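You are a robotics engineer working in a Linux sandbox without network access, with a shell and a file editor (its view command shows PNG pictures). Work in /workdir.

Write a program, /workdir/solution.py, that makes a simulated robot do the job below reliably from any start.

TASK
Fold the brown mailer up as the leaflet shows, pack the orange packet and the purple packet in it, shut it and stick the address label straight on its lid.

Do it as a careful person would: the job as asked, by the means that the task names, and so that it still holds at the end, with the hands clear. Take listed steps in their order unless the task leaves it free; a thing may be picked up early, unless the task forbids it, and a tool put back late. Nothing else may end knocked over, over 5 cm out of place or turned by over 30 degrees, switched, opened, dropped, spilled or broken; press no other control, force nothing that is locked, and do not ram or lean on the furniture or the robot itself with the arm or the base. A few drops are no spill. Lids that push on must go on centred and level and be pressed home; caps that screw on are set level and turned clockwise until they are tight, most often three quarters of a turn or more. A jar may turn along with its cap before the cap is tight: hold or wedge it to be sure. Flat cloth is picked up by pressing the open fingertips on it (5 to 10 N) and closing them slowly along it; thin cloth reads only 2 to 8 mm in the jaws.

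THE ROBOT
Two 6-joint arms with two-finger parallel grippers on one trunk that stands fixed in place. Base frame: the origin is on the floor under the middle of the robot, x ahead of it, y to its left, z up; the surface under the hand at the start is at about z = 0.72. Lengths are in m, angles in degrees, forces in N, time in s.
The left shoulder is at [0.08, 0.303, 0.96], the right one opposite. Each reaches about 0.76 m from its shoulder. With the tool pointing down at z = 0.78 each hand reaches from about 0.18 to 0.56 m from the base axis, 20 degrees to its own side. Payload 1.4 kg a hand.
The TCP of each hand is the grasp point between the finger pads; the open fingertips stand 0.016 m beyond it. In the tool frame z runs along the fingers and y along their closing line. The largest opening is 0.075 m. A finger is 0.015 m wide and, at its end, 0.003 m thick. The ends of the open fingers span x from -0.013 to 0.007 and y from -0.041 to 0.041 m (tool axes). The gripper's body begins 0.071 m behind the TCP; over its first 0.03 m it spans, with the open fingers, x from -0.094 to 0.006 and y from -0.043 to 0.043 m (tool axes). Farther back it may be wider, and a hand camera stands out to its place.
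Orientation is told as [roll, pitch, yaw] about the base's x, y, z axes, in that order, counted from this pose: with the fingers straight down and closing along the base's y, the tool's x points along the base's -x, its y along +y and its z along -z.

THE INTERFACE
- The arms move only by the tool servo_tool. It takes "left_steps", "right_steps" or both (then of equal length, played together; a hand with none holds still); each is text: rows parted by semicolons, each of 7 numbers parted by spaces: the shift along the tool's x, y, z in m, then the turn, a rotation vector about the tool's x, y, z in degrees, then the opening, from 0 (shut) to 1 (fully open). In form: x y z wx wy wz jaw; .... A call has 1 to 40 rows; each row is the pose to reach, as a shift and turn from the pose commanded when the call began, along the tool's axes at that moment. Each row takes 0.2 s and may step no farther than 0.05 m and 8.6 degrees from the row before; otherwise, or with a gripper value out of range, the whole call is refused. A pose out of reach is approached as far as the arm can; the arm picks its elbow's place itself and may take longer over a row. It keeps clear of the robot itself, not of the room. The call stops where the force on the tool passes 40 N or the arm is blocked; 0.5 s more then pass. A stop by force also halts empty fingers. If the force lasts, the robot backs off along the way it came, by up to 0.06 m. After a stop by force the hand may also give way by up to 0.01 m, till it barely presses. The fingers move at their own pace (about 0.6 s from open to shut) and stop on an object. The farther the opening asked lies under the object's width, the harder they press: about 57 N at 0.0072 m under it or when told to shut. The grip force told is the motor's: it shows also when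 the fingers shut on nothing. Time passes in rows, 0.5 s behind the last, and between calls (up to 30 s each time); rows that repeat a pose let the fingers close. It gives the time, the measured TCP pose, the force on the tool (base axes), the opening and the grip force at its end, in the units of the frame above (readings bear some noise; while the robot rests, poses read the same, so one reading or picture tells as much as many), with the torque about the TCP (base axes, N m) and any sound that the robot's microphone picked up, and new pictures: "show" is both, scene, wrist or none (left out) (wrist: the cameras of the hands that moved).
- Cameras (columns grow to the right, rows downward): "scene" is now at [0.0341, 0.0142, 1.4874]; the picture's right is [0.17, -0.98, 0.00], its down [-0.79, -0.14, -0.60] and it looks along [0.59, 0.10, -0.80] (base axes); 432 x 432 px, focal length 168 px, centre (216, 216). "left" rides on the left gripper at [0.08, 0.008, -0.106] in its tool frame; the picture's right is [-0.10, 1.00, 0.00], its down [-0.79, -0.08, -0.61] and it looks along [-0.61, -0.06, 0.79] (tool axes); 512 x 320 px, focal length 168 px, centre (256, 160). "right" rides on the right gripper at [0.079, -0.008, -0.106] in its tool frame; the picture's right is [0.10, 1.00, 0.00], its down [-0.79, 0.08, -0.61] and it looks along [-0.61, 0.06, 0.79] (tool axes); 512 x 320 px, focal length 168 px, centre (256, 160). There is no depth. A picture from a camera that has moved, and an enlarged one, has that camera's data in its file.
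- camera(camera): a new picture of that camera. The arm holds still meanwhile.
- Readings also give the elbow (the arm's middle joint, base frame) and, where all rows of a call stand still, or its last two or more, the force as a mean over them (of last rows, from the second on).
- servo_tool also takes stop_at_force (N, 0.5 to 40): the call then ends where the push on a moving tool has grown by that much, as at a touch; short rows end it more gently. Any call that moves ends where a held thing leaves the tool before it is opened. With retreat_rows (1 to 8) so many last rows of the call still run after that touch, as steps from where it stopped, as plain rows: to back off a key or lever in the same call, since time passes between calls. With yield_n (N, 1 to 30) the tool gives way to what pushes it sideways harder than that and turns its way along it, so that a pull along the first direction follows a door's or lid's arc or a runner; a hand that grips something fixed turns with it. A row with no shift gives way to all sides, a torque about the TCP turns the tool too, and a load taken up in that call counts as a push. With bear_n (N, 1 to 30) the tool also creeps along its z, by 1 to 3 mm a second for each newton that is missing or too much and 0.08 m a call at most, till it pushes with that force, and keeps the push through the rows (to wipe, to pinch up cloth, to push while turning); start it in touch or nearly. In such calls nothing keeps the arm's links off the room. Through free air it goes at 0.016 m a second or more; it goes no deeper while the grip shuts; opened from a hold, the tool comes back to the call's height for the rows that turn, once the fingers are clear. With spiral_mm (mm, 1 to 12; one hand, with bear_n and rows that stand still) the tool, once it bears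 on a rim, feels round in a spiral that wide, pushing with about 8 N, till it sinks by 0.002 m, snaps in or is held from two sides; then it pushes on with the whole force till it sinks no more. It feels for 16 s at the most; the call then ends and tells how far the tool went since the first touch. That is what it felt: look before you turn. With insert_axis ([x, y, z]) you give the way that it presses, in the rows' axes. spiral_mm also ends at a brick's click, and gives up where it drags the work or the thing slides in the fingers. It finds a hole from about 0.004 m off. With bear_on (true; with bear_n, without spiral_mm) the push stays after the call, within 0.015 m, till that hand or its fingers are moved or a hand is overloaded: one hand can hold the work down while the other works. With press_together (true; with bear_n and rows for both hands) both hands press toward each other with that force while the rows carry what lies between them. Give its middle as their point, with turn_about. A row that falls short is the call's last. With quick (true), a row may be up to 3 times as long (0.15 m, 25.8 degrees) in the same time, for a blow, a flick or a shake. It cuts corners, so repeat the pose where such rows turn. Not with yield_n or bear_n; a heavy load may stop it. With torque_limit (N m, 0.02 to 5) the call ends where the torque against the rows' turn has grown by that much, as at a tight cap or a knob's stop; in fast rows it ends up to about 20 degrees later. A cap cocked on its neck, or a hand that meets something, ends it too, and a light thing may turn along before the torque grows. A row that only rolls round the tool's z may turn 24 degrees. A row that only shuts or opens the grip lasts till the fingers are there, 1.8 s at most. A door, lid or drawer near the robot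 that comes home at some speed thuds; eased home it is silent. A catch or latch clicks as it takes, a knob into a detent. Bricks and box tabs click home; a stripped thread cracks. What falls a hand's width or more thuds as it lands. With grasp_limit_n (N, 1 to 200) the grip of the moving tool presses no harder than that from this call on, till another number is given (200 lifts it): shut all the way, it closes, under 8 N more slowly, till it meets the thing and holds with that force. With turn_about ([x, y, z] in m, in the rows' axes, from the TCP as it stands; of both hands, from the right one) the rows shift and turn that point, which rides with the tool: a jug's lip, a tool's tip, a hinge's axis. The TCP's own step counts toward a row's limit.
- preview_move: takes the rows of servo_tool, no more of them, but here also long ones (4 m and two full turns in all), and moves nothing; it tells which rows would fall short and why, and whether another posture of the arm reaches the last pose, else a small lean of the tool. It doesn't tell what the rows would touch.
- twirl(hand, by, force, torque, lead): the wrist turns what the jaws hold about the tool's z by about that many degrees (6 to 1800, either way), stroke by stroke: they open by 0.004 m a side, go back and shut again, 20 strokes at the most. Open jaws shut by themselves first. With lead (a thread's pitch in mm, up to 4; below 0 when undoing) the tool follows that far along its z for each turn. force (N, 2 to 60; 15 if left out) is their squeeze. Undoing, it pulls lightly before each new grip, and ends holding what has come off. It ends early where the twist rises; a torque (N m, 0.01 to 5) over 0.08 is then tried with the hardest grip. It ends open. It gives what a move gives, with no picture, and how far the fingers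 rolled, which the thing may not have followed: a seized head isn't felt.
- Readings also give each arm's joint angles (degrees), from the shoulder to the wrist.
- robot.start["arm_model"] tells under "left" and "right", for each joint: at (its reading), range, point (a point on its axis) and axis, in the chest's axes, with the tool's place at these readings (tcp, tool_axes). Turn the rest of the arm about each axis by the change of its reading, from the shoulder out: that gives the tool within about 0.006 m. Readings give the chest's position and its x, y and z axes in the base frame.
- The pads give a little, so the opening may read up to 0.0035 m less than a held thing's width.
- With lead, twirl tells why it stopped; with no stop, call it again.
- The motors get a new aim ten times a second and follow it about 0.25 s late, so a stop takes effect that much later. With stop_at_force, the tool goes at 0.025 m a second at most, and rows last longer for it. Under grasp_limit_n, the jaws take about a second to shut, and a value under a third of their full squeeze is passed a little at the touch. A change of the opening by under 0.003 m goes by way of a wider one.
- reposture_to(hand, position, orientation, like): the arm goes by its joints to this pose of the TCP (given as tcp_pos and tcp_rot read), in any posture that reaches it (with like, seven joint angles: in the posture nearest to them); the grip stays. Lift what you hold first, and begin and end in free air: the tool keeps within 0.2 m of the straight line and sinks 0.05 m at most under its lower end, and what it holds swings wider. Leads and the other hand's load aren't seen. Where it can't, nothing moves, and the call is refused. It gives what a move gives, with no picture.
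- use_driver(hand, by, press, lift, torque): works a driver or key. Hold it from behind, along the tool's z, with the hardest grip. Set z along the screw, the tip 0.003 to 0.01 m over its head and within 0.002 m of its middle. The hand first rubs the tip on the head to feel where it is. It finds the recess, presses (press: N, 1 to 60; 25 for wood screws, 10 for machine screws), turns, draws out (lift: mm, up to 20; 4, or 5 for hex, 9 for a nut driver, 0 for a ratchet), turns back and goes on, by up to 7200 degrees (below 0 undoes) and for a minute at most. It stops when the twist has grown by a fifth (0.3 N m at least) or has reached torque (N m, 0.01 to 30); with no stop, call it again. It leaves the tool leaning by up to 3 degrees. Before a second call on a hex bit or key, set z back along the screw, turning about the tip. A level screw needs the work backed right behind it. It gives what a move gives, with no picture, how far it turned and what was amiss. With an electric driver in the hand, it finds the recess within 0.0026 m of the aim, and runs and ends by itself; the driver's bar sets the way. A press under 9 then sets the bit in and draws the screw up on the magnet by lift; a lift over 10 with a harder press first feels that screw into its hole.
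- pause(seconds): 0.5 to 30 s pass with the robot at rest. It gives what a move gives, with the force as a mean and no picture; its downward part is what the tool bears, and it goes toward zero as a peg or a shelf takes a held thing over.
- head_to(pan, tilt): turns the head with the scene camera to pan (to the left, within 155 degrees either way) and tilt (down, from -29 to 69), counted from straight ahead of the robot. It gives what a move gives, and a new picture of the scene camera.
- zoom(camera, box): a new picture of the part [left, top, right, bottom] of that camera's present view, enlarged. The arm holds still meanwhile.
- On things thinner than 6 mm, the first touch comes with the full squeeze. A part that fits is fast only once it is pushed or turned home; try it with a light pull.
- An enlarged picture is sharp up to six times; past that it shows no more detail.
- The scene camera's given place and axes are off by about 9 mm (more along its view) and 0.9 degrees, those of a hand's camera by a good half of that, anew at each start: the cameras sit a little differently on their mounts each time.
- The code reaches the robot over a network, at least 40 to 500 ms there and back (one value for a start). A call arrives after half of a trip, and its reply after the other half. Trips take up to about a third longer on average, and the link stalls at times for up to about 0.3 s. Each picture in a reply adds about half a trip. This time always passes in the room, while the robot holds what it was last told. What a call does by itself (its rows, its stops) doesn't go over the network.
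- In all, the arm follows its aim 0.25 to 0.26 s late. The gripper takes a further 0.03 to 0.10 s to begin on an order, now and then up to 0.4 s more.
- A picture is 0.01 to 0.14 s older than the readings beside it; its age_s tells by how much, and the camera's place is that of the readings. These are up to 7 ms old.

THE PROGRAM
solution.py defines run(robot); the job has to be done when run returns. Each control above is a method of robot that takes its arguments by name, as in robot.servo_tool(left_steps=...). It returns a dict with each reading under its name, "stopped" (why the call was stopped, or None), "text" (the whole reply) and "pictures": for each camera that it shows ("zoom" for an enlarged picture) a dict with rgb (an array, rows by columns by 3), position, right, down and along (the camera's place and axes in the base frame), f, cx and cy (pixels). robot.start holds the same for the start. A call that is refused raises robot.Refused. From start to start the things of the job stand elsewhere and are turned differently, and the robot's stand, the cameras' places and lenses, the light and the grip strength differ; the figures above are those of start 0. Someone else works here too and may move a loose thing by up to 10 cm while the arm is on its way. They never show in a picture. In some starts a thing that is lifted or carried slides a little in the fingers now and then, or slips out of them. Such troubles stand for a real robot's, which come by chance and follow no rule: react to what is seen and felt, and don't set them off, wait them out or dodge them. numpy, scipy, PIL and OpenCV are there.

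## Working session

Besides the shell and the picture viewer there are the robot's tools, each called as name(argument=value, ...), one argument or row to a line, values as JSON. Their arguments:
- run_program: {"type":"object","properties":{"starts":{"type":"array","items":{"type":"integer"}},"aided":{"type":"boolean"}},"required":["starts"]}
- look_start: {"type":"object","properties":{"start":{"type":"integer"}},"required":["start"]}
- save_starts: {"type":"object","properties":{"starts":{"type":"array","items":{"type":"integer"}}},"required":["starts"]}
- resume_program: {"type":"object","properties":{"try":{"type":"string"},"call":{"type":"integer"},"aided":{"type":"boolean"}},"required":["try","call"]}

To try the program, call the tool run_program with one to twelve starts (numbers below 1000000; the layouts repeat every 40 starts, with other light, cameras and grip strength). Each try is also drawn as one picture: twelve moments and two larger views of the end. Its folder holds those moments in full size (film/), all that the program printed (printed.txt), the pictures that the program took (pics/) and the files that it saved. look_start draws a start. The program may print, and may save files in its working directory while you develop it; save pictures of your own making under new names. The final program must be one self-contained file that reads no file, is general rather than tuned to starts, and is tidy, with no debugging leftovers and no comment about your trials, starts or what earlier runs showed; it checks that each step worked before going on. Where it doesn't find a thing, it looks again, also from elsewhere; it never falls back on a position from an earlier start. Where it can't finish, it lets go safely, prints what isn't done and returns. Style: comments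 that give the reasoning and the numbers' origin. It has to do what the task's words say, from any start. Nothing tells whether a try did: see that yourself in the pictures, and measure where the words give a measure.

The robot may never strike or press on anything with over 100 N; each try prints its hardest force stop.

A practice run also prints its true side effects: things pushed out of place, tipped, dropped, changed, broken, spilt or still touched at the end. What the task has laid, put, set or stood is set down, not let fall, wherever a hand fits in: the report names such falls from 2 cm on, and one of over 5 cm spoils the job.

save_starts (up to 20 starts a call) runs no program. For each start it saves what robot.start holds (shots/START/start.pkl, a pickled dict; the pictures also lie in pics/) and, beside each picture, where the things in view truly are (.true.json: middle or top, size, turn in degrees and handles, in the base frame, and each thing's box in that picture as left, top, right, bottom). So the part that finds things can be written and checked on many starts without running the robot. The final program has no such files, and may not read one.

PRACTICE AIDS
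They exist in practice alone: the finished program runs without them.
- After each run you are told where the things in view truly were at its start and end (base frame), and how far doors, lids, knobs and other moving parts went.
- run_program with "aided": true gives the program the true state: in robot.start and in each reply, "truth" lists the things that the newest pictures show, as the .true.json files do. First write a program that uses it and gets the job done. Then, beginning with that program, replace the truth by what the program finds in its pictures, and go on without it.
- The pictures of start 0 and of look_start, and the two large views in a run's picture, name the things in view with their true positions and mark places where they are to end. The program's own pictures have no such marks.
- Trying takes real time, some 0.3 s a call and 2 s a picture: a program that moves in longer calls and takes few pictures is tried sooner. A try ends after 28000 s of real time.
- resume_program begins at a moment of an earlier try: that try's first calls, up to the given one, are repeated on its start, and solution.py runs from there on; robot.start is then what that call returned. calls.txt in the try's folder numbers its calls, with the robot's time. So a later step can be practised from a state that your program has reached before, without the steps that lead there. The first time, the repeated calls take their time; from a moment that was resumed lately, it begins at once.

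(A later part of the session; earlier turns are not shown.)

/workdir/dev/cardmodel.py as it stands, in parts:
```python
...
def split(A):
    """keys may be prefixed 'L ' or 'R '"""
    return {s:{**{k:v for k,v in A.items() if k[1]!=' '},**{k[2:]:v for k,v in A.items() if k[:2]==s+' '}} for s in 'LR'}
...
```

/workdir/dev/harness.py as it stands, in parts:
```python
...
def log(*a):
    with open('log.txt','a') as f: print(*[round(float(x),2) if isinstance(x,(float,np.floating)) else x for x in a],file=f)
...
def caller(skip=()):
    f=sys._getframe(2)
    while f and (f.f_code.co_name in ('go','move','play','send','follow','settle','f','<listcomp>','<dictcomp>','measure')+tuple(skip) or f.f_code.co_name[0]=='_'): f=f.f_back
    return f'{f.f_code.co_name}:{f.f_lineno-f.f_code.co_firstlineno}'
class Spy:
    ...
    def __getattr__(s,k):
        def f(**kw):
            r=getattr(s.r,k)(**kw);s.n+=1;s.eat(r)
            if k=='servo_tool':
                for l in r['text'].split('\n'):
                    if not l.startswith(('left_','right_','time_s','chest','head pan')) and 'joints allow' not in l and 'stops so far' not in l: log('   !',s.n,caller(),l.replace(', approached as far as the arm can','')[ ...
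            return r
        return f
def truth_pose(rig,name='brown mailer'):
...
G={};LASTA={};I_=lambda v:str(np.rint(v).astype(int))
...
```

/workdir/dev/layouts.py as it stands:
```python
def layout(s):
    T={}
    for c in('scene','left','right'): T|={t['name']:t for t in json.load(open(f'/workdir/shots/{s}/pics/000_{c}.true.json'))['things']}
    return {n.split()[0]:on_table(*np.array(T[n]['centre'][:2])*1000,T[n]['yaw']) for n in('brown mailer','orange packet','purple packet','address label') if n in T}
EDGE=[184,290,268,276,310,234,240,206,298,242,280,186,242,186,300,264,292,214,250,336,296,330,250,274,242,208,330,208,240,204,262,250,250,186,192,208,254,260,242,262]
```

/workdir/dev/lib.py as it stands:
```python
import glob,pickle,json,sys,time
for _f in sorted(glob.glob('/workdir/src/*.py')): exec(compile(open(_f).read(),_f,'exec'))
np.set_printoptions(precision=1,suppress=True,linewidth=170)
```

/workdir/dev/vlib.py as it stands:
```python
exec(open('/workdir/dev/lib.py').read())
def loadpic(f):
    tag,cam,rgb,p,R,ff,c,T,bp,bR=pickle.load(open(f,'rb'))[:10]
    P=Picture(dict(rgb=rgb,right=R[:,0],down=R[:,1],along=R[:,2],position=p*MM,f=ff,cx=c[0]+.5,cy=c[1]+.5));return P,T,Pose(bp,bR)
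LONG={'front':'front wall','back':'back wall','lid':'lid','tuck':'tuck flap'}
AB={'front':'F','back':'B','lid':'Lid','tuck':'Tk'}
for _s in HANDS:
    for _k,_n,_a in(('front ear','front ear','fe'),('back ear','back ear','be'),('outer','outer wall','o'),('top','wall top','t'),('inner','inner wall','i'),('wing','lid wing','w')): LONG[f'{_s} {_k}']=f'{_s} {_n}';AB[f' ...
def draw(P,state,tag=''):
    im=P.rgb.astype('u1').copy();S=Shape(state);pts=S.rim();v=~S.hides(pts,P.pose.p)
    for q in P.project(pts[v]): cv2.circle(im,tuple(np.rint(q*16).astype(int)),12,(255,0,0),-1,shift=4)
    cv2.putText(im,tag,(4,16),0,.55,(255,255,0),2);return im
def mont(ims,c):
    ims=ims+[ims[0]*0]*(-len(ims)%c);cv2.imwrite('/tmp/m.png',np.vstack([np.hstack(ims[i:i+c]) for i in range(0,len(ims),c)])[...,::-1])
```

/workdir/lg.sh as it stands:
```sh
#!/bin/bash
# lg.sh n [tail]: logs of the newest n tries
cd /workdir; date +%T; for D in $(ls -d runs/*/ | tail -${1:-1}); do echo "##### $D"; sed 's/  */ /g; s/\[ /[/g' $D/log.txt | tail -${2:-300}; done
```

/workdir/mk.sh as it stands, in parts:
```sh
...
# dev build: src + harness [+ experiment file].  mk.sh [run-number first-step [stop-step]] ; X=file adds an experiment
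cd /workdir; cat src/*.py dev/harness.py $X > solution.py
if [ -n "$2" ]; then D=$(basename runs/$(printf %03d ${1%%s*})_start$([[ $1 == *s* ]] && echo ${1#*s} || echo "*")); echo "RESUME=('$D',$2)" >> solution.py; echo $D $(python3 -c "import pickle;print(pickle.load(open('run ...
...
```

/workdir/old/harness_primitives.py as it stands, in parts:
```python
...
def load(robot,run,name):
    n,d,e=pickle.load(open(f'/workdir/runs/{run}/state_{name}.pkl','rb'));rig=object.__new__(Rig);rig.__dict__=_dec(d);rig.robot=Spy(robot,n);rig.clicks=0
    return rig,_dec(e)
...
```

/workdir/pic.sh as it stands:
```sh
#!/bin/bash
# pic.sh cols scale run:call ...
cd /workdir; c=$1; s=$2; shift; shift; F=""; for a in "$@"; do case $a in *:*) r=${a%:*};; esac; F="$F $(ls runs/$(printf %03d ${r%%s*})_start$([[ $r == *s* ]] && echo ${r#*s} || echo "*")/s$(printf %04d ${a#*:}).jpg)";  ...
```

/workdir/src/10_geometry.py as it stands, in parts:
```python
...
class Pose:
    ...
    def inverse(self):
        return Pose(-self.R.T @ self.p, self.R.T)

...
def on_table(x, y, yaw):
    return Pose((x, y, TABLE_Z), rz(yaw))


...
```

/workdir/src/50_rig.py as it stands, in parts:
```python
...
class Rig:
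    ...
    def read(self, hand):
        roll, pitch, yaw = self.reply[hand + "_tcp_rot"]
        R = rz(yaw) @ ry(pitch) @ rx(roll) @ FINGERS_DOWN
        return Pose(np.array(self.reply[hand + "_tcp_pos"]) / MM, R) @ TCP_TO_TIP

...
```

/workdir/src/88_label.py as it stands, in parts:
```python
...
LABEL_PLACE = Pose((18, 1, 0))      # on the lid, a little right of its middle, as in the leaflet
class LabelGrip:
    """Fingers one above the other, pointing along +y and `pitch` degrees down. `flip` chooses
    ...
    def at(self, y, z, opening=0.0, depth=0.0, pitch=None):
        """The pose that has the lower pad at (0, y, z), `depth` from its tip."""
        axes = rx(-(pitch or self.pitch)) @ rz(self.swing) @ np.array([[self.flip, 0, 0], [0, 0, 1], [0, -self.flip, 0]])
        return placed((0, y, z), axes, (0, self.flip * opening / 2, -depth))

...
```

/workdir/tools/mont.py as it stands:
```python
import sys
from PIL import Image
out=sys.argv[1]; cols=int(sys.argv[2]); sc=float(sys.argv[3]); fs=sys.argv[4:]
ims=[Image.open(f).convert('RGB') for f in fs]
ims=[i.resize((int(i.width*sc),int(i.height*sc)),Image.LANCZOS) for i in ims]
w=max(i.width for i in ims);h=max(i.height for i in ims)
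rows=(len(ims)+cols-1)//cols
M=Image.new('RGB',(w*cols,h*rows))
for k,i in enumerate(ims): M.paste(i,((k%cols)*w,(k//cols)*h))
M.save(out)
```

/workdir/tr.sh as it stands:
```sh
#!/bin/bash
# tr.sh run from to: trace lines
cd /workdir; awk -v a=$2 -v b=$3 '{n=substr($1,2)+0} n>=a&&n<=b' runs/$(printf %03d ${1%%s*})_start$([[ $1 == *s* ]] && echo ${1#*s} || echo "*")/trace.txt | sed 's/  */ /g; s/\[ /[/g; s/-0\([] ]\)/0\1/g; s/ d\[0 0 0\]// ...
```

```bash
cd /workdir; ./lg.sh 1; ./tr.sh 100 61 200 | grep press_over
```

```text
23:21:33
##### runs/100_start1/
== 2 raise the front wall call 43 t68 box [383 -30] -92
#50 raise_front_wall:5 F=13.
#57 raise_front_wall:5 mv[-0 7 1] F=19.
#60 raise_front_wall:7
#70 raise_front_wall:10 mv[2 3 2] d[1 0 0] F=86. Lfe=-12. Rfe=-12.
== 3 lift the back wall call 71 t138 box [395 -32] -89
#75 break_back_crease:4 d[1 0 0]
#81 break_back_crease:9 d[1 0 0] B=6.
#87 break_back_crease:9 d[1 0 0] B=21.
== 4 raise the back wall call 89 t189 box [394 -32] -89
#92 raise_back_wall:4 d[1 1 0]
#98 raise_back_wall:9 d[1 0 0] B=79
#107 raise_back_wall:14 d[0 0 -1] B=86 Lid=4 Lbe=-7. Rbe=-7.
== 5 square the mailer up call 108 t256 box [394 -33] -90
#115 square_up:14 mv[2 13 3] d[1 0 0]
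#121 square_up:14 mv[2 13 3] d[1 0 0]
#127 square_up:14 mv[1 12 3]
== 6 turn the right ears in call 127 t296 box [392 -32] -90
#130 hold_floor:5 d[1 1 0] B=86. Lbe=0/-8
#149 turn_ears:9 d[0 1 0] F=79. B=76. Rfe=90. Rbe=86.
== 7 turn the left ears in call 149 t363 box [395 -34] -90
#153 hold_floor:5 mv[-2 3 0] Lbe=-7
#172 turn_ears:9 Lfe=90. Lbe=85. Rfe=85/90
== 8 raise the left wall call 172 t433 box [398 -31] -90
#185 raise_side:9 d[1 0 -1] Lo=47 Lt=39
== 9 roll the left wall over call 185 t469 box [400 -30] -91
#193 right_walls:25 F=86. B=87. Lid=0.
 ! 202 roll_over:26 heard: click, click
#205 roll_side:9 mv[-4 1 -0] d[1 0 0] Lbe=89. Lo=90. Lt=82 Li=98.
== 10 raise the right wall call 205 t523 box [401 -26] -91
#209 hold_floor:5 Lt=82.
#222 raise_side:9 mv[1 2 1] d[1 0 0] Ro=47 Rt=40
== 11 roll the right wall over call 222 t570 box [404 -28] -90
 ! 229 roll_over:27 stopped in row 3 (left hand): the force on the tool passed its limit at 40 N (the readings are from after the stop); the commanded
 ! 230 roll_over:27 stopped in row 5 (right hand): the held thing left the tool; the commanded pose is now the measured one
#239 roll_side:6 mv[4 -1 0] d[1 0 0] Ro=90. Rt=113 Ri=0/103
 ! 246 roll_over:27 heard: click, click
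#248 roll_side:9 d[0 0 -1] Rt=82 Ri=98.
== 12 square the tray up call 248 t637 box [403 -33] -90
#255 square_up:14 mv[3 10 0] d[0 1 -1] Rt=82.
== 13 fold the right wing call 255 t654 box [392 1] -92
#258 fold_wing:5 d[0 1 -1]
#266 fold_wing:8 d[1 0 -1] Rw=94
== 14 fold the left wing call 267 t690 box [392 1] -92
#270 fold_wing:5 d[0 1 -1]
#278 fold_wing:8 d[0 0 -1] Lw=91
== 15 pack the orange packet call 279 t725 box [392 2] -92
#282 find orange packet [507 253] 54 c0.95 n2 d[-2 -2 0]
#284 match pack:12 [505 255] 54 c0.93
#293 pack:18 mv[-1 -11 2] d[1 0 0]
== 16 pack the purple packet call 294 t762 box [382 4] -89
#297 find purple packet [602 194] 85 c0.95 n2 d[-2 0 0]
#304 find purple packet [544 201] 78 c0.94 n2 d[-1 -1 0] tilt180
#306 match pack:12 [543 203] 76 c0.91
#315 pack:18 d[1 0 0]
== 17 shut the lid call 316 t817 box [380 4] -89
#319 shut_mailer:7 mv[2 -5 2] Lw=91. Rw=95.
 ! 323 crease_lid:10 right hand out of reach: row 12 (row 12: the arm would meet the robot's body; short by 0.006 m and 0.0 degrees)
#327 shut_mailer:10 mv[82 -116 -36] d[4 -95 2] tilt5 MIS=0.168 Lid=-25/30 Tk=5/-33 Lw=98/90
 ! 331 crease_lid:10 right hand out of reach: row 6 (row 6: the arm would meet the robot's body; short by 0.009 m and 0.0 degrees)
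 ! 332 crease_lid:11 right hand out of reach: row 1 (row 1: the arm would meet the robot's body; short by 0.012 m and 2.0 degrees)
 ! 334 shut_mailer:10 right hand out of reach: row 12 (row 12: the arm would meet the robot's body; short by 0.015 m and 7.0 degrees)
#335 shut_mailer:10 mv[54 24 29] d[-2 -32 -2] tilt35 B=80 Lid=74/30 Tk=26/5
 ! 336 fold_tuck:9 right hand out of reach: row 1 (row 1: the arm would meet the robot's body; short by 0.005 m and 8.0 degrees)
 ! 337 fold_tuck:11 right hand out of reach: row 1 (row 1: the arm would meet the robot's body; short by 0.009 m and 6.0 degrees)
 ! 338 fold_tuck:11 right hand out of reach: row 1 (row 1: the arm would meet the robot's body; short by 0.01 m and 6.0 degrees)
 ! 339 fold_tuck:11 right hand out of reach: row 1 (row 1: the arm would meet the robot's body; short by 0.009 m and 6.0 degrees)
 ! 340 fold_tuck:11 right hand out of reach: row 1 (row 1: the arm would meet the robot's body; short by 0.009 m and 6.0 degrees)
 ! 341 fold_tuck:11 right hand out of reach: row 1 (row 1: the arm would meet the robot's body; short by 0.01 m and 6.0 degrees)
 ! 342 fold_tuck:11 right hand out of reach: row 1 (row 1: the arm would meet the robot's body; short by 0.009 m and 6.0 degrees)
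 ! 343 fold_tuck:11 right hand out of reach: row 1 (row 1: the arm would meet the robot's body; short by 0.009 m and 6.0 degrees)
 ! 344 fold_tuck:11 right hand out of reach: row 1 (row 1: the arm would meet the robot's body; short by 0.01 m and 5.0 degrees)
 ! 345 fold_tuck:11 right hand out of reach: row 1 (row 1: the arm would meet the robot's body; short by 0.01 m and 5.0 degrees)
 ! 346 fold_tuck:11 right hand out of reach: row 1 (row 1: the arm would meet the robot's body; short by 0.009 m and 5.0 degrees)
 ! 347 fold_tuck:11 right hand out of reach: row 1 (row 1: the arm would meet the robot's body; short by 0.009 m and 5.0 degrees)
 ! 348 fold_tuck:11 right hand out of reach: row 1 (row 1: the arm would meet the robot's body; short by 0.01 m and 5.0 degrees)
 ! 349 fold_tuck:11 right hand out of reach: row 1 (row 1: the arm would meet the robot's body; short by 0.01 m and 5.0 degrees)
 ! 350 fold_tuck:11 right hand out of reach: row 1 (row 1: the arm would meet the robot's body; short by 0.01 m and 5.0 degrees)
 ! 351 fold_tuck:11 right hand out of reach: row 1 (row 1: the arm would meet the robot's body; short by 0.009 m and 5.0 degrees)
 ! 352 fold_tuck:11 right hand out of reach: row 1 (row 1: the arm would meet the robot's body; short by 0.01 m and 4.0 degrees)
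 ! 353 fold_tuck:11 right hand out of reach: row 1 (row 1: the arm would meet the robot's body; short by 0.01 m and 4.0 degrees)
 ! 354 fold_tuck:11 right hand out of reach: row 1 (row 1: the arm would meet the robot's body; short by 0.01 m and 4.0 degrees)
 ! 356 fold_tuck:14 right hand out of reach: row 1 (row 1: the arm would meet the robot's body; short by 0.011 m and 7.0 degrees)
 ! 357 shut_mailer:15 right hand out of reach: row 2 (row 2: the arm would meet the robot's body; short by 0.023 m and 5.0 degrees)
#358 shut_mailer:15 mv[-0 -3 0] d[-1 -35 -2] tilt35 Lid=90/30 Tk=-16/5 Lw=89.
 ! 359 fold_tuck:9 right hand out of reach: row 1 (row 1: the arm would meet the robot's body; short by 0.004 m and 8.0 degrees)
 ! 360 fold_tuck:11 right hand out of reach: row 1 (row 1: the arm would meet the robot's body; short by 0.009 m and 6.0 degrees)
 ! 361 fold_tuck:11 right hand out of reach: row 1 (row 1: the arm would meet the robot's body; short by 0.009 m and 6.0 degrees)
 ! 362 fold_tuck:11 right hand out of reach: row 1 (row 1: the arm would meet the robot's body; short by 0.009 m and 6.0 degrees)
 ! 363 fold_tuck:11 right hand out of reach: row 1 (row 1: the arm would meet the robot's body; short by 0.009 m and 6.0 degrees)
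 ! 364 fold_tuck:11 right hand out of reach: row 1 (row 1: the arm would meet the robot's body; short by 0.009 m and 6.0 degrees)
 ! 365 fold_tuck:11 right hand out of reach: row 1 (row 1: the arm would meet the robot's body; short by 0.01 m and 6.0 degrees)
 ! 366 fold_tuck:11 right hand out of reach: row 1 (row 1: the arm would meet the robot's body; short by 0.009 m and 6.0 degrees)
 ! 367 fold_tuck:11 right hand out of reach: row 1 (row 1: the arm would meet the robot's body; short by 0.01 m and 6.0 degrees)
 ! 368 fold_tuck:11 right hand out of reach: row 1 (row 1: the arm would meet the robot's body; short by 0.01 m and 6.0 degrees)
 ! 369 fold_tuck:11 right hand out of reach: row 1 (row 1: the arm would meet the robot's body; short by 0.01 m and 6.0 degrees)
 ! 370 fold_tuck:11 right hand out of reach: row 1 (row 1: the arm would meet the robot's body; short by 0.009 m and 5.0 degrees)
 ! 371 fold_tuck:11 right hand out of reach: row 1 (row 1: the arm would meet the robot's body; short by 0.009 m and 5.0 degrees)
 ! 372 fold_tuck:11 right hand out of reach: row 1 (row 1: the arm would meet the robot's body; short by 0.009 m and 5.0 degrees)
 ! 373 fold_tuck:11 right hand out of reach: row 1 (row 1: the arm would meet the robot's body; short by 0.009 m and 5.0 degrees)
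 ! 374 fold_tuck:11 right hand out of reach: row 1 (row 1: the arm would meet the robot's body; short by 0.009 m and 5.0 degrees)
 ! 375 fold_tuck:11 right hand out of reach: row 1 (row 1: the arm would meet the robot's body; short by 0.01 m and 4.0 degrees)
 ! 376 fold_tuck:11 right hand out of reach: row 1 (row 1: the arm would meet the robot's body; short by 0.01 m and 4.0 degrees)
 ! 377 fold_tuck:11 right hand out of reach: row 1 (row 1: the arm would meet the robot's body; short by 0.009 m and 4.0 degrees)
 ! 379 fold_tuck:14 right hand out of reach: row 1 (row 1: the arm would meet the robot's body; short by 0.011 m and 7.0 degrees)
 ! 380 shut_mailer:15 right hand out of reach: row 2 (row 2: the arm would meet the robot's body; short by 0.024 m and 5.0 degrees)
#381 shut_mailer:15 d[-1 -36 -2] tilt35 B=76 Tk=-20/5
 ! 382 fold_tuck:9 right hand out of reach: row 1 (row 1: the arm would meet the robot's body; short by 0.004 m and 8.0 degrees)
 ! 383 fold_tuck:11 right hand out of reach: row 1 (row 1: the arm would meet the robot's body; short by 0.009 m and 6.0 degrees)
 ! 384 fold_tuck:11 right hand out of reach: row 1 (row 1: the arm would meet the robot's body; short by 0.009 m and 6.0 degrees)
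 ! 385 fold_tuck:11 right hand out of reach: row 1 (row 1: the arm would meet the robot's body; short by 0.009 m and 6.0 degrees)
 ! 386 fold_tuck:11 right hand out of reach: row 1 (row 1: the arm would meet the robot's body; short by 0.009 m and 6.0 degrees)
 ! 387 fold_tuck:11 right hand out of reach: row 1 (row 1: the arm would meet the robot's body; short by 0.01 m and 6.0 degrees)
 ! 388 fold_tuck:11 right hand out of reach: row 1 (row 1: the arm would meet the robot's body; short by 0.01 m and 6.0 degrees)
 ! 389 fold_tuck:11 right hand out of reach: row 1 (row 1: the arm would meet the robot's body; short by 0.009 m and 6.0 degrees)
 ! 390 fold_tuck:11 right hand out of reach: row 1 (row 1: the arm would meet the robot's body; short by 0.009 m and 6.0 degrees)
 ! 391 fold_tuck:11 right hand out of reach: row 1 (row 1: the arm would meet the robot's body; short by 0.009 m and 6.0 degrees)
 ! 392 fold_tuck:11 right hand out of reach: row 1 (row 1: the arm would meet the robot's body; short by 0.009 m and 6.0 degrees)
 ! 393 fold_tuck:11 right hand out of reach: row 1 (row 1: the arm would meet the robot's body; short by 0.01 m and 5.0 degrees)
 ! 394 fold_tuck:11 right hand out of reach: row 1 (row 1: the arm would meet the robot's body; short by 0.01 m and 5.0 degrees)
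 ! 395 fold_tuck:11 right hand out of reach: row 1 (row 1: the arm would meet the robot's body; short by 0.009 m and 5.0 degrees)
 ! 396 fold_tuck:11 right hand out of reach: row 1 (row 1: the arm would meet the robot's body; short by 0.01 m and 5.0 degrees)
 ! 397 fold_tuck:11 right hand out of reach: row 1 (row 1: the arm would meet the robot's body; short by 0.009 m and 5.0 degrees)
 ! 398 fold_tuck:11 right hand out of reach: row 1 (row 1: the arm would meet the robot's body; short by 0.01 m and 4.0 degrees)
 ! 399 fold_tuck:11 right hand out of reach: row 1 (row 1: the arm would meet the robot's body; short by 0.01 m and 4.0 degrees)
 ! 400 fold_tuck:11 right hand out of reach: row 1 (row 1: the arm would meet the robot's body; short by 0.01 m and 4.0 degrees)
 ! 402 fold_tuck:14 right hand out of reach: row 1 (row 1: the arm would meet the robot's body; short by 0.012 m and 7.0 degrees)
 ! 403 shut_mailer:15 right hand out of reach: row 2 (row 2: the arm would meet the robot's body; short by 0.023 m and 5.0 degrees)
#404 shut_mailer:15 d[-1 -36 -2] tilt35 Tk=-11/5
 ! 405 fold_tuck:9 right hand out of reach: row 1 (row 1: the arm would meet the robot's body; short by 0.005 m and 8.0 degrees)
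 ! 406 fold_tuck:11 right hand out of reach: row 1 (row 1: the arm would meet the robot's body; short by 0.009 m and 6.0 degrees)
 ! 407 fold_tuck:11 right hand out of reach: row 1 (row 1: the arm would meet the robot's body; short by 0.009 m and 6.0 degrees)
 ! 408 fold_tuck:11 right hand out of reach: row 1 (row 1: the arm would meet the robot's body; short by 0.008 m and 6.0 degrees)
 ! 409 fold_tuck:11 right hand out of reach: row 1 (row 1: the arm would meet the robot's body; short by 0.009 m and 6.0 degrees)
 ! 410 fold_tuck:11 right hand out of reach: row 1 (row 1: the arm would meet the robot's body; short by 0.009 m and 6.0 degrees)
 ! 411 fold_tuck:11 right hand out of reach: row 1 (row 1: the arm would meet the robot's body; short by 0.009 m and 6.0 degrees)
 ! 412 fold_tuck:11 right hand out of reach: row 1 (row 1: the arm would meet the robot's body; short by 0.01 m and 6.0 degrees)
 ! 413 fold_tuck:11 right hand out of reach: row 1 (row 1: the arm would meet the robot's body; short by 0.01 m and 6.0 degrees)
 ! 414 fold_tuck:11 right hand out of reach: row 1 (row 1: the arm would meet the robot's body; short by 0.01 m and 6.0 degrees)
 ! 415 fold_tuck:11 right hand out of reach: row 1 (row 1: the arm would meet the robot's body; short by 0.009 m and 6.0 degrees)
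 ! 416 fold_tuck:11 right hand out of reach: row 1 (row 1: the arm would meet the robot's body; short by 0.01 m and 5.0 degrees)
 ! 417 fold_tuck:11 right hand out of reach: row 1 (row 1: the arm would meet the robot's body; short by 0.01 m and 5.0 degrees)
 ! 418 fold_tuck:11 right hand out of reach: row 1 (row 1: the arm would meet the robot's body; short by 0.009 m and 5.0 degrees)
 ! 419 fold_tuck:11 right hand out of reach: row 1 (row 1: the arm would meet the robot's body; short by 0.009 m and 5.0 degrees)
 ! 420 fold_tuck:11 right hand out of reach: row 1 (row 1: the arm would meet the robot's body; short by 0.01 m and 5.0 degrees)
 ! 421 fold_tuck:11 right hand out of reach: row 1 (row 1: the arm would meet the robot's body; short by 0.01 m and 4.0 degrees)
 ! 422 fold_tuck:11 right hand out of reach: row 1 (row 1: the arm would meet the robot's body; short by 0.01 m and 4.0 degrees)
 ! 423 fold_tuck:11 right hand out of reach: row 1 (row 1: the arm would meet the robot's body; short by 0.01 m and 4.0 degrees)
 ! 425 fold_tuck:14 right hand out of reach: row 1 (row 1: the arm would meet the robot's body; short by 0.011 m and 7.0 degrees)
 ! 426 shut_mailer:15 right hand out of reach: row 2 (row 2: the arm would meet the robot's body; short by 0.024 m and 5.0 degrees)
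#427 shut_mailer:15 d[-1 -36 -1] tilt35 Tk=-21/5
EXC Failed('the tuck flap does not stay folded') ['shut_mailer:for _ in attempts(4, "the tuck flap does', 'attempts:raise Failed(complaint)']
#63 press_over:13 d[-2 -3 -2] F=128 |r [40 -25 35] e[0 -14 -3] F[-2 -2 -2] w0.2
#64 press_over:13 d[-2 -3 -2] F=135 |r [42 -19 34] e[1 -14 -2] F[1 -7 3] w0.2
#65 press_over:13 d[-2 -3 -2] F=138 Lfe=-6 Rfe=-6 |r [41 -18 32] e[2 -15 -2] F[2 -4 6] w0.2
#66 press_over:13 d[-2 -3 -2] F=141 Lfe=-12 Rfe=-12 |r [41 -16 30] e[0 -14 -1] F[3 -6 9] w0.2
#67 press_over:13 d[-2 -3 -2] F=144 Lfe=-21 Rfe=-21 |r [41 -15 27] e[-2 -11 1] F[1 -4 12] w0.2
#101 press_over:13 Lbe=-3 Rbe=-3 |r [56 22 31] e[-6 17 3] F[-1 1 3] w0.2
#102 press_over:13 B=140 Lbe=-8 Rbe=-8 |r [55 21 27] e[-9 24 5] F[-1 6 6] w0.2
#103 press_over:13 Lbe=-11 Rbe=-11 |r [54 21 25] e[-12 29 7] F[0 5 7] w0.2
#104 press_over:13 B=144 Lbe=-16 Rbe=-16 |r [54 21 23] e[-13 32 8] F[1 5 10] w0.2
```

```bash
cd /workdir; python3 - <<'EOF'
s=open('dev/harness.py').read()
s=s.replace("""not in l: log('   !',s.n,caller(),l.replace(', approached as far as the arm can','')[:130])""","""not in l:
                        key=caller().split(':')[0],l[:14];G[key]=G.get(key,0)+1
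                        if G[key]<3 or 'heard' in l: log('   !',s.n,caller(),l.replace(', approached as far as the arm can','').split('; the comm')[0].split('(the read')[0][:130])""")
open('dev/harness.py','w').write(s)
EOF
./tr.sh 100 108 114;./tr.sh 100 249 254; ./tr.sh 100 298 301; ./tr.sh 100 223 247;  ./tr.sh 100 317 326; ./pic.sh 4 1 100:209 239 294 316 319 327 304 306
```

```text
#108 raise_back_wall:16 d[0 0 -1] |r [169 -35 120] e[-1 0 0] F[0 5 0] w0.2
#109 square_up:7 d[0 0 -1] |l [168 -35 120] e[-2 0 0] F[-1 3 -2] w60.1
#110 drag:3 d[0 0 -1] |l [113 -6 15] e[-1 -1 2] F[0 1 2] |r [113 -4 13] e[-1 1 0] F[0 1 2] w0.2
#111 drag:4 d[0 0 -1] |l [114 -8 1] e[-4 3 7] F[3 -5 15] |r [114 -6 1] e[-3 5 6] F[1 -4 19] w0.2
#112 drag:6 d[1 1 0] |l [115 -13 0] e[-16 29 12] F[-1 2 15] |r [113 -12 1] e[-4 43 10] F[3 7 8] w0.2
#113 drag:8 d[1 1 0] |l [115 -13 90] e[0 0 0] F[-1 3 -4] |r [114 -12 90] e[1 0 -1] F[0 0 -2] w0.2
#114 square_up:13 d[-2 -13 -3] |l [171 -34 118] e[1 1 -2] F[-1 5 -2] |r [170 -33 120] e[0 2 0] F[0 6 -1] w0.2
#249 square_up:7 d[2 2 -1] |l [176 -39 118] e[6 -4 -2] F[0 -1 -2]
#250 drag:3 d[2 2 -1] |l [84 -24 64] e[5 -9 -3] F[0 -1 2] |r [78 -16 68] e[-1 -1 1] F[0 -1 2]
#251 drag:4 d[2 2 -1] |l [84 -24 54] e[0 -2 7] F[4 -7 25] |r [77 -17 56] e[-6 6 8] F[3 -6 19]
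#252 drag:6 d[33 12 1] |l [123 -34 53] e[-17 20 13] F[-4 2 10] |r [41 -31 57] e[8 22 9] F[5 3 13]
#253 drag:8 d[34 13 1] |l [126 -38 139] e[3 -4 -4] F[2 -3 -3] |r [42 -31 146] e[1 0 -1] F[0 1 -3]
#254 square_up:13 d[-3 -9 -1] |l [174 -39 121] e[4 -4 1] F[0 -1 1] |r [171 -34 119] e[1 1 -1] F[0 2 0]
#298 drag:3 d[1 0 0] |l [205 211 22] e[7 -9 -6] F[0 -5 3]
#299 drag:4 d[1 0 0] |l [203 209 10] e[2 0 6] F[3 -8 13]
#300 drag:6 d[1 0 0] |l [234 101 -1] e[8 -11 -3] F[0 1 -4]
#301 drag:8 d[1 0 0] |l [239 94 85] e[5 -7 -4] F[0 0 -2]
#223 roll_over:15 d[1 -1 0] Rt=39 |r [153 -11 90] e[0 1 1] F[-1 1 2] w0.2
#224 roll_over:16 d[1 -1 0] Rbe=90 Ro=90 Rt=72 Ri=8 |r [64 -6 56] e[-1 1 2] F[0 -3 5] w73.7
#225 roll_over:18 d[1 -1 0] Rt=98 Ri=45 |r [68 -5 25] e[-2 7 5] F[4 -2 5] w33.4
#226 roll_over:21 d[1 -1 0] Ri=60 |r [73 -3 24] e[0 1 1] F[2 -3 3] w23.4
#227 roll_over:25 d[1 -1 0] Rt=69 Ri=111 |r [80 -3 24] e[0 1 2] F[-1 3 2] w8.3
#228 roll_over:26 d[0 -1 0] Rt=72 Ri=102 |r [87 -7 20] e[-19 11 4] F[-1 0 2] w24.3
#231 roll_over:27 d[-3 0 0] Rt=73 Ri=98 |r [81 -7 21] e[3 -3 -1] F[-2 2 -1] w15.9
#232 roll_over:25 d[-3 0 0] Rt=68 Ri=112 |r [83 -7 21] e[3 -2 -1] F[2 -1 1] w8.3
#233 roll_over:26 d[-3 0 0] Ri=107 |r [93 -11 19] e[-22 13 5] F[-1 -1 3] w24.8
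#234 roll_over:27 d[-3 0 0] Ri=109 |r [81 -7 21] e[3 -2 -1] F[0 0 -1] w16.1
#235 roll_over:25 d[-3 0 0] Ri=112 |r [84 -7 21] e[4 -3 -1] F[-1 2 0] w8.7
#236 roll_over:26 d[-3 0 0] Ri=107 |r [94 -12 17] e[-31 19 6] F[-5 2 4] w24.3
#237 roll_over:27 d[-3 0 0] Rt=76 Ri=103 |r [81 -7 20] e[3 -2 -2] F[-1 3 -2] w15.9
#238 roll_over:30 d[-3 0 0] |r [171 -35 139] e[1 0 -1] F[1 -4 0]
#240 roll_over:15 d[1 0 0] |r [153 -12 91] e[0 0 1] F[0 1 1]
#241 roll_over:16 d[1 0 0] |r [64 -7 55] e[-1 0 2] F[0 0 2] w74.1
#242 roll_over:18 d[1 0 0] Rt=78 Ri=101 |r [69 -11 22] e[-1 1 1] F[3 -2 3] w33.6
#243 roll_over:21 d[1 0 0] |r [72 -11 20] e[0 0 1] F[3 -3 2] w24.4
#244 roll_over:25 d[1 0 0] |r [80 -10 19] e[1 1 0] F[-2 2 0] w8.4
#245 roll_over:26 d[0 0 -1] Rt=80 |r [91 -17 16] e[-15 7 3] F[-2 1 1] w24.4
#246 roll_over:27 d[0 0 -1] Ri=99 |r [78 -12 19] e[1 -1 0] F[-2 2 -2] w15.6
#247 roll_over:30 d[0 0 -1] |r [170 -34 140] e[0 1 0] F[-1 -5 -3]
#317 fence_in:4 d[-1 6 -2] |l [28 56 27] e[7 -8 -8] F[-2 9 -4] w70.3
#318 fence_in:4 d[-1 6 -2] |l [31 53 17] e[-14 -10 31] F[2 5 26] w68.7
#320 crease_lid:7 |r [-1 63 178] e[-1 0 2] F[0 0 3] w39.6
#321 crease_lid:8 d[0 1 -1] |r [0 63 176] e[0 0 -1] F[-1 2 1] w2.0
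#322 crease_lid:9 d[0 1 -1] tilt3 Lid=7 Tk=73 |r [2 38 163] e[-4 4 17] F[0 0 6] w2.0
#323 crease_lid:10 d[1 -1 -1] tilt3 Lid=59 Tk=20 |r [1 -43 123] e[0 0 0] F[2 -3 9] w2.0
#324 crease_lid:11 d[2 -1 0] tilt4 Lid=39 Tk=42 |r [1 -10 149] e[-1 4 4] F[2 -5 4] w2.0
#325 crease_lid:12 d[2 6 -2] tilt11 |r [1 -59 143] e[1 -3 -20] F[-2 3 -2] w24.0
#326 shut_mailer:10 d[-132 -54 38] tilt5 Lid=30 Tk=-33 |r [158 -19 170] e[-12 16 -5] F[-3 -3 3] w2.0ls: cannot access 'runs/100_start*/s0294.jpg': No such file or directory
ls: cannot access 'runs/100_start*/s0316.jpg': No such file or directory
```

View /tmp/m.png

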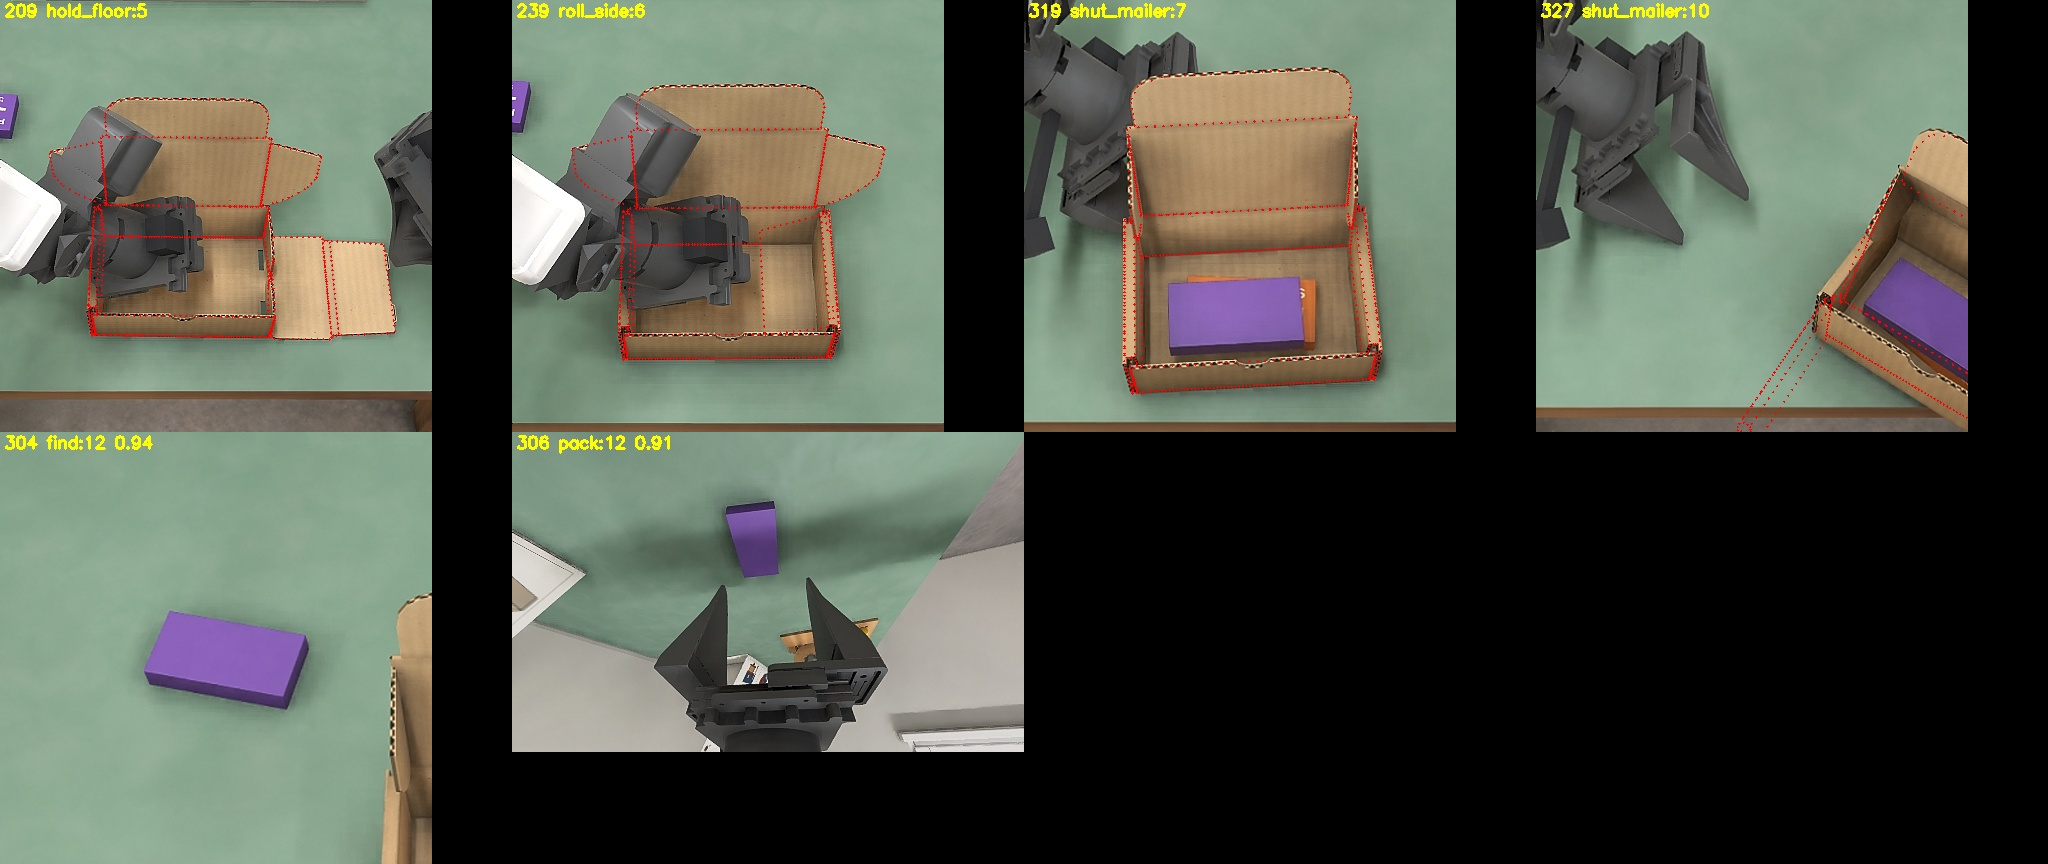

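```bash
cd /workdir; cat > /tmp/a.py <<'EOF'
exec(open('/workdir/dev/vlib.py').read());exec(open('/workdir/dev/layouts.py').read())
for s in (1,2,4,5,10,12,17,18,24,25,31,38):
    L=layout(s)['address'];print(s,L.p[:2],round(L.yaw))
    for flip in(1,-1):
        g=LabelGrip('right',flip,50,0);p=L@g.at(-50,65);print('   ',flip,inverse('right',p).round(),(p @ [(-94, 0, -122), (100, 0, -148), (-44, 0, -205)])[:, 0].round())
for y in(0,50):
  for flip in(1,-1):
    for pitch in(50,90):
        g=LabelGrip('right',flip,pitch,0);p=on_table(385,y,-92)@LABEL_PLACE@g.at(-20,60);print(y,flip,pitch,inverse('right',p).round())
EOF
python3 /tmp/a.py; python3 -c "
import pickle;s=pickle.load(open('/workdir/shots/1/start.pkl','rb'));print([k for k in s])"
```

```text
1 [ 459. -368.] -84
    1 [ -10.   15.   66.  -30.   10. -103.] [321. 325. 274.]
    -1 [-29.  20.  56. -20.  21.  62.] [341. 304. 283.]
2 [ 361. -400.] -65
    1 [ -45.    7.   70.   -4.   37. -155.] [205. 272. 178.]
    -1 [-51.  21.  49.   9.  39.  18.] [284. 187. 215.]
4 [ 551. -284.] -58
    1 [  -6.   28.   41.  -12.   23. -121.] [392. 481. 374.]
    -1 [-16.  37.  23.   1.  29.  49.] [492. 375. 420.]
5 [ 346. -329.] -65
    1 [ -27.   -5.   86.  -18.   31. -135.] [190. 257. 163.]
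    -1 [-42.  11.  66.  -4.  36.  29.] [269. 172. 200.]
10 [ 399. -322.] -67
    1 [ -16.    6.   78.  -27.   24. -121.] [244. 304. 214.]
    -1 [-32.  15.  61. -12.  32.  42.] [318. 226. 249.]
12 [ 440. -312.] -61
    1 [ -14.   12.   67.  -21.   26. -126.] [282. 362. 260.]
    -1 [-27.  22.  49.  -6.  32.  41.] [373. 265. 302.]
17 [ 292. -333.] -57
    1 [ -52.   -7.   83.   10.   40. -174.] [133. 225. 116.]
    -1 [-54.  11.  63.  13.  40.   4.] [235. 116. 164.]
18 [ 343. -341.] -67
    1 [ -30.   -5.   86.  -17.   31. -136.] [188. 248. 158.]
    -1 [-45.  11.  66.  -4.  37.  28.] [262. 170. 193.]
24 [ 338. -422.] -67
    1 [ -54.    7.   69.    3.   39. -163.] [183. 243. 153.]
    -1 [-58.  21.  48.  13.  39.  11.] [257. 165. 188.]
25 [ 332. -317.] -61
    1 [ -30.   -8.   87.  -13.   33. -142.] [174. 254. 152.]
    -1 [-43.  10.  66.  -1.  38.  23.] [265. 157. 194.]
31 [ 468. -475.] -66
    1 [ -41.   26.   41.    3.   35. -148.] [312. 376. 284.]
    -1 [-46.  39.  17.  18.  37.  25.] [389. 295. 320.]
38 [ 471. -259.] -56
    1 [  -4.   17.   61.  -21.   23. -121.] [312. 407. 296.]
    -1 [-17.  25.  44.  -8.  30.  47.] [417. 295. 345.]
0 1 50 [ 60.  37.  23.   9. -35. -35.]
0 1 90 [ 47.  48. -11.  53.  -0. -41.]
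0 -1 50 [ 52.  26.  45.  -7. -32. 137.]
0 -1 90 [ 38.  36.  11.  43.  -0. 130.]
50 1 50 [ 64.  45.   8.  18. -36. -31.]
50 1 90 [ 51.  57. -28.  61.  -0. -37.]
50 -1 50 [ 57.  32.  33.   2. -34. 142.]
50 -1 90 [ 44.  42.  -0.  48.  -0. 136.]
['stopped', 'text', 'time_s', 'left_tcp_pos', 'left_tcp_rot', 'left_wrist_force', 'left_ft_torque', 'left_grip_width', 'left_grip_force', 'left_joint angles', 'left_elbow', 'right_tcp_pos', 'right_tcp_rot', 'right_wrist_force', 'right_ft_torque', 'right_grip_width', 'right_grip_force', 'right_joint angles', 'right_elbow', 'chest position', 'chest axes', 'head pan, tilt', 'pictures', 'arm_model']
```

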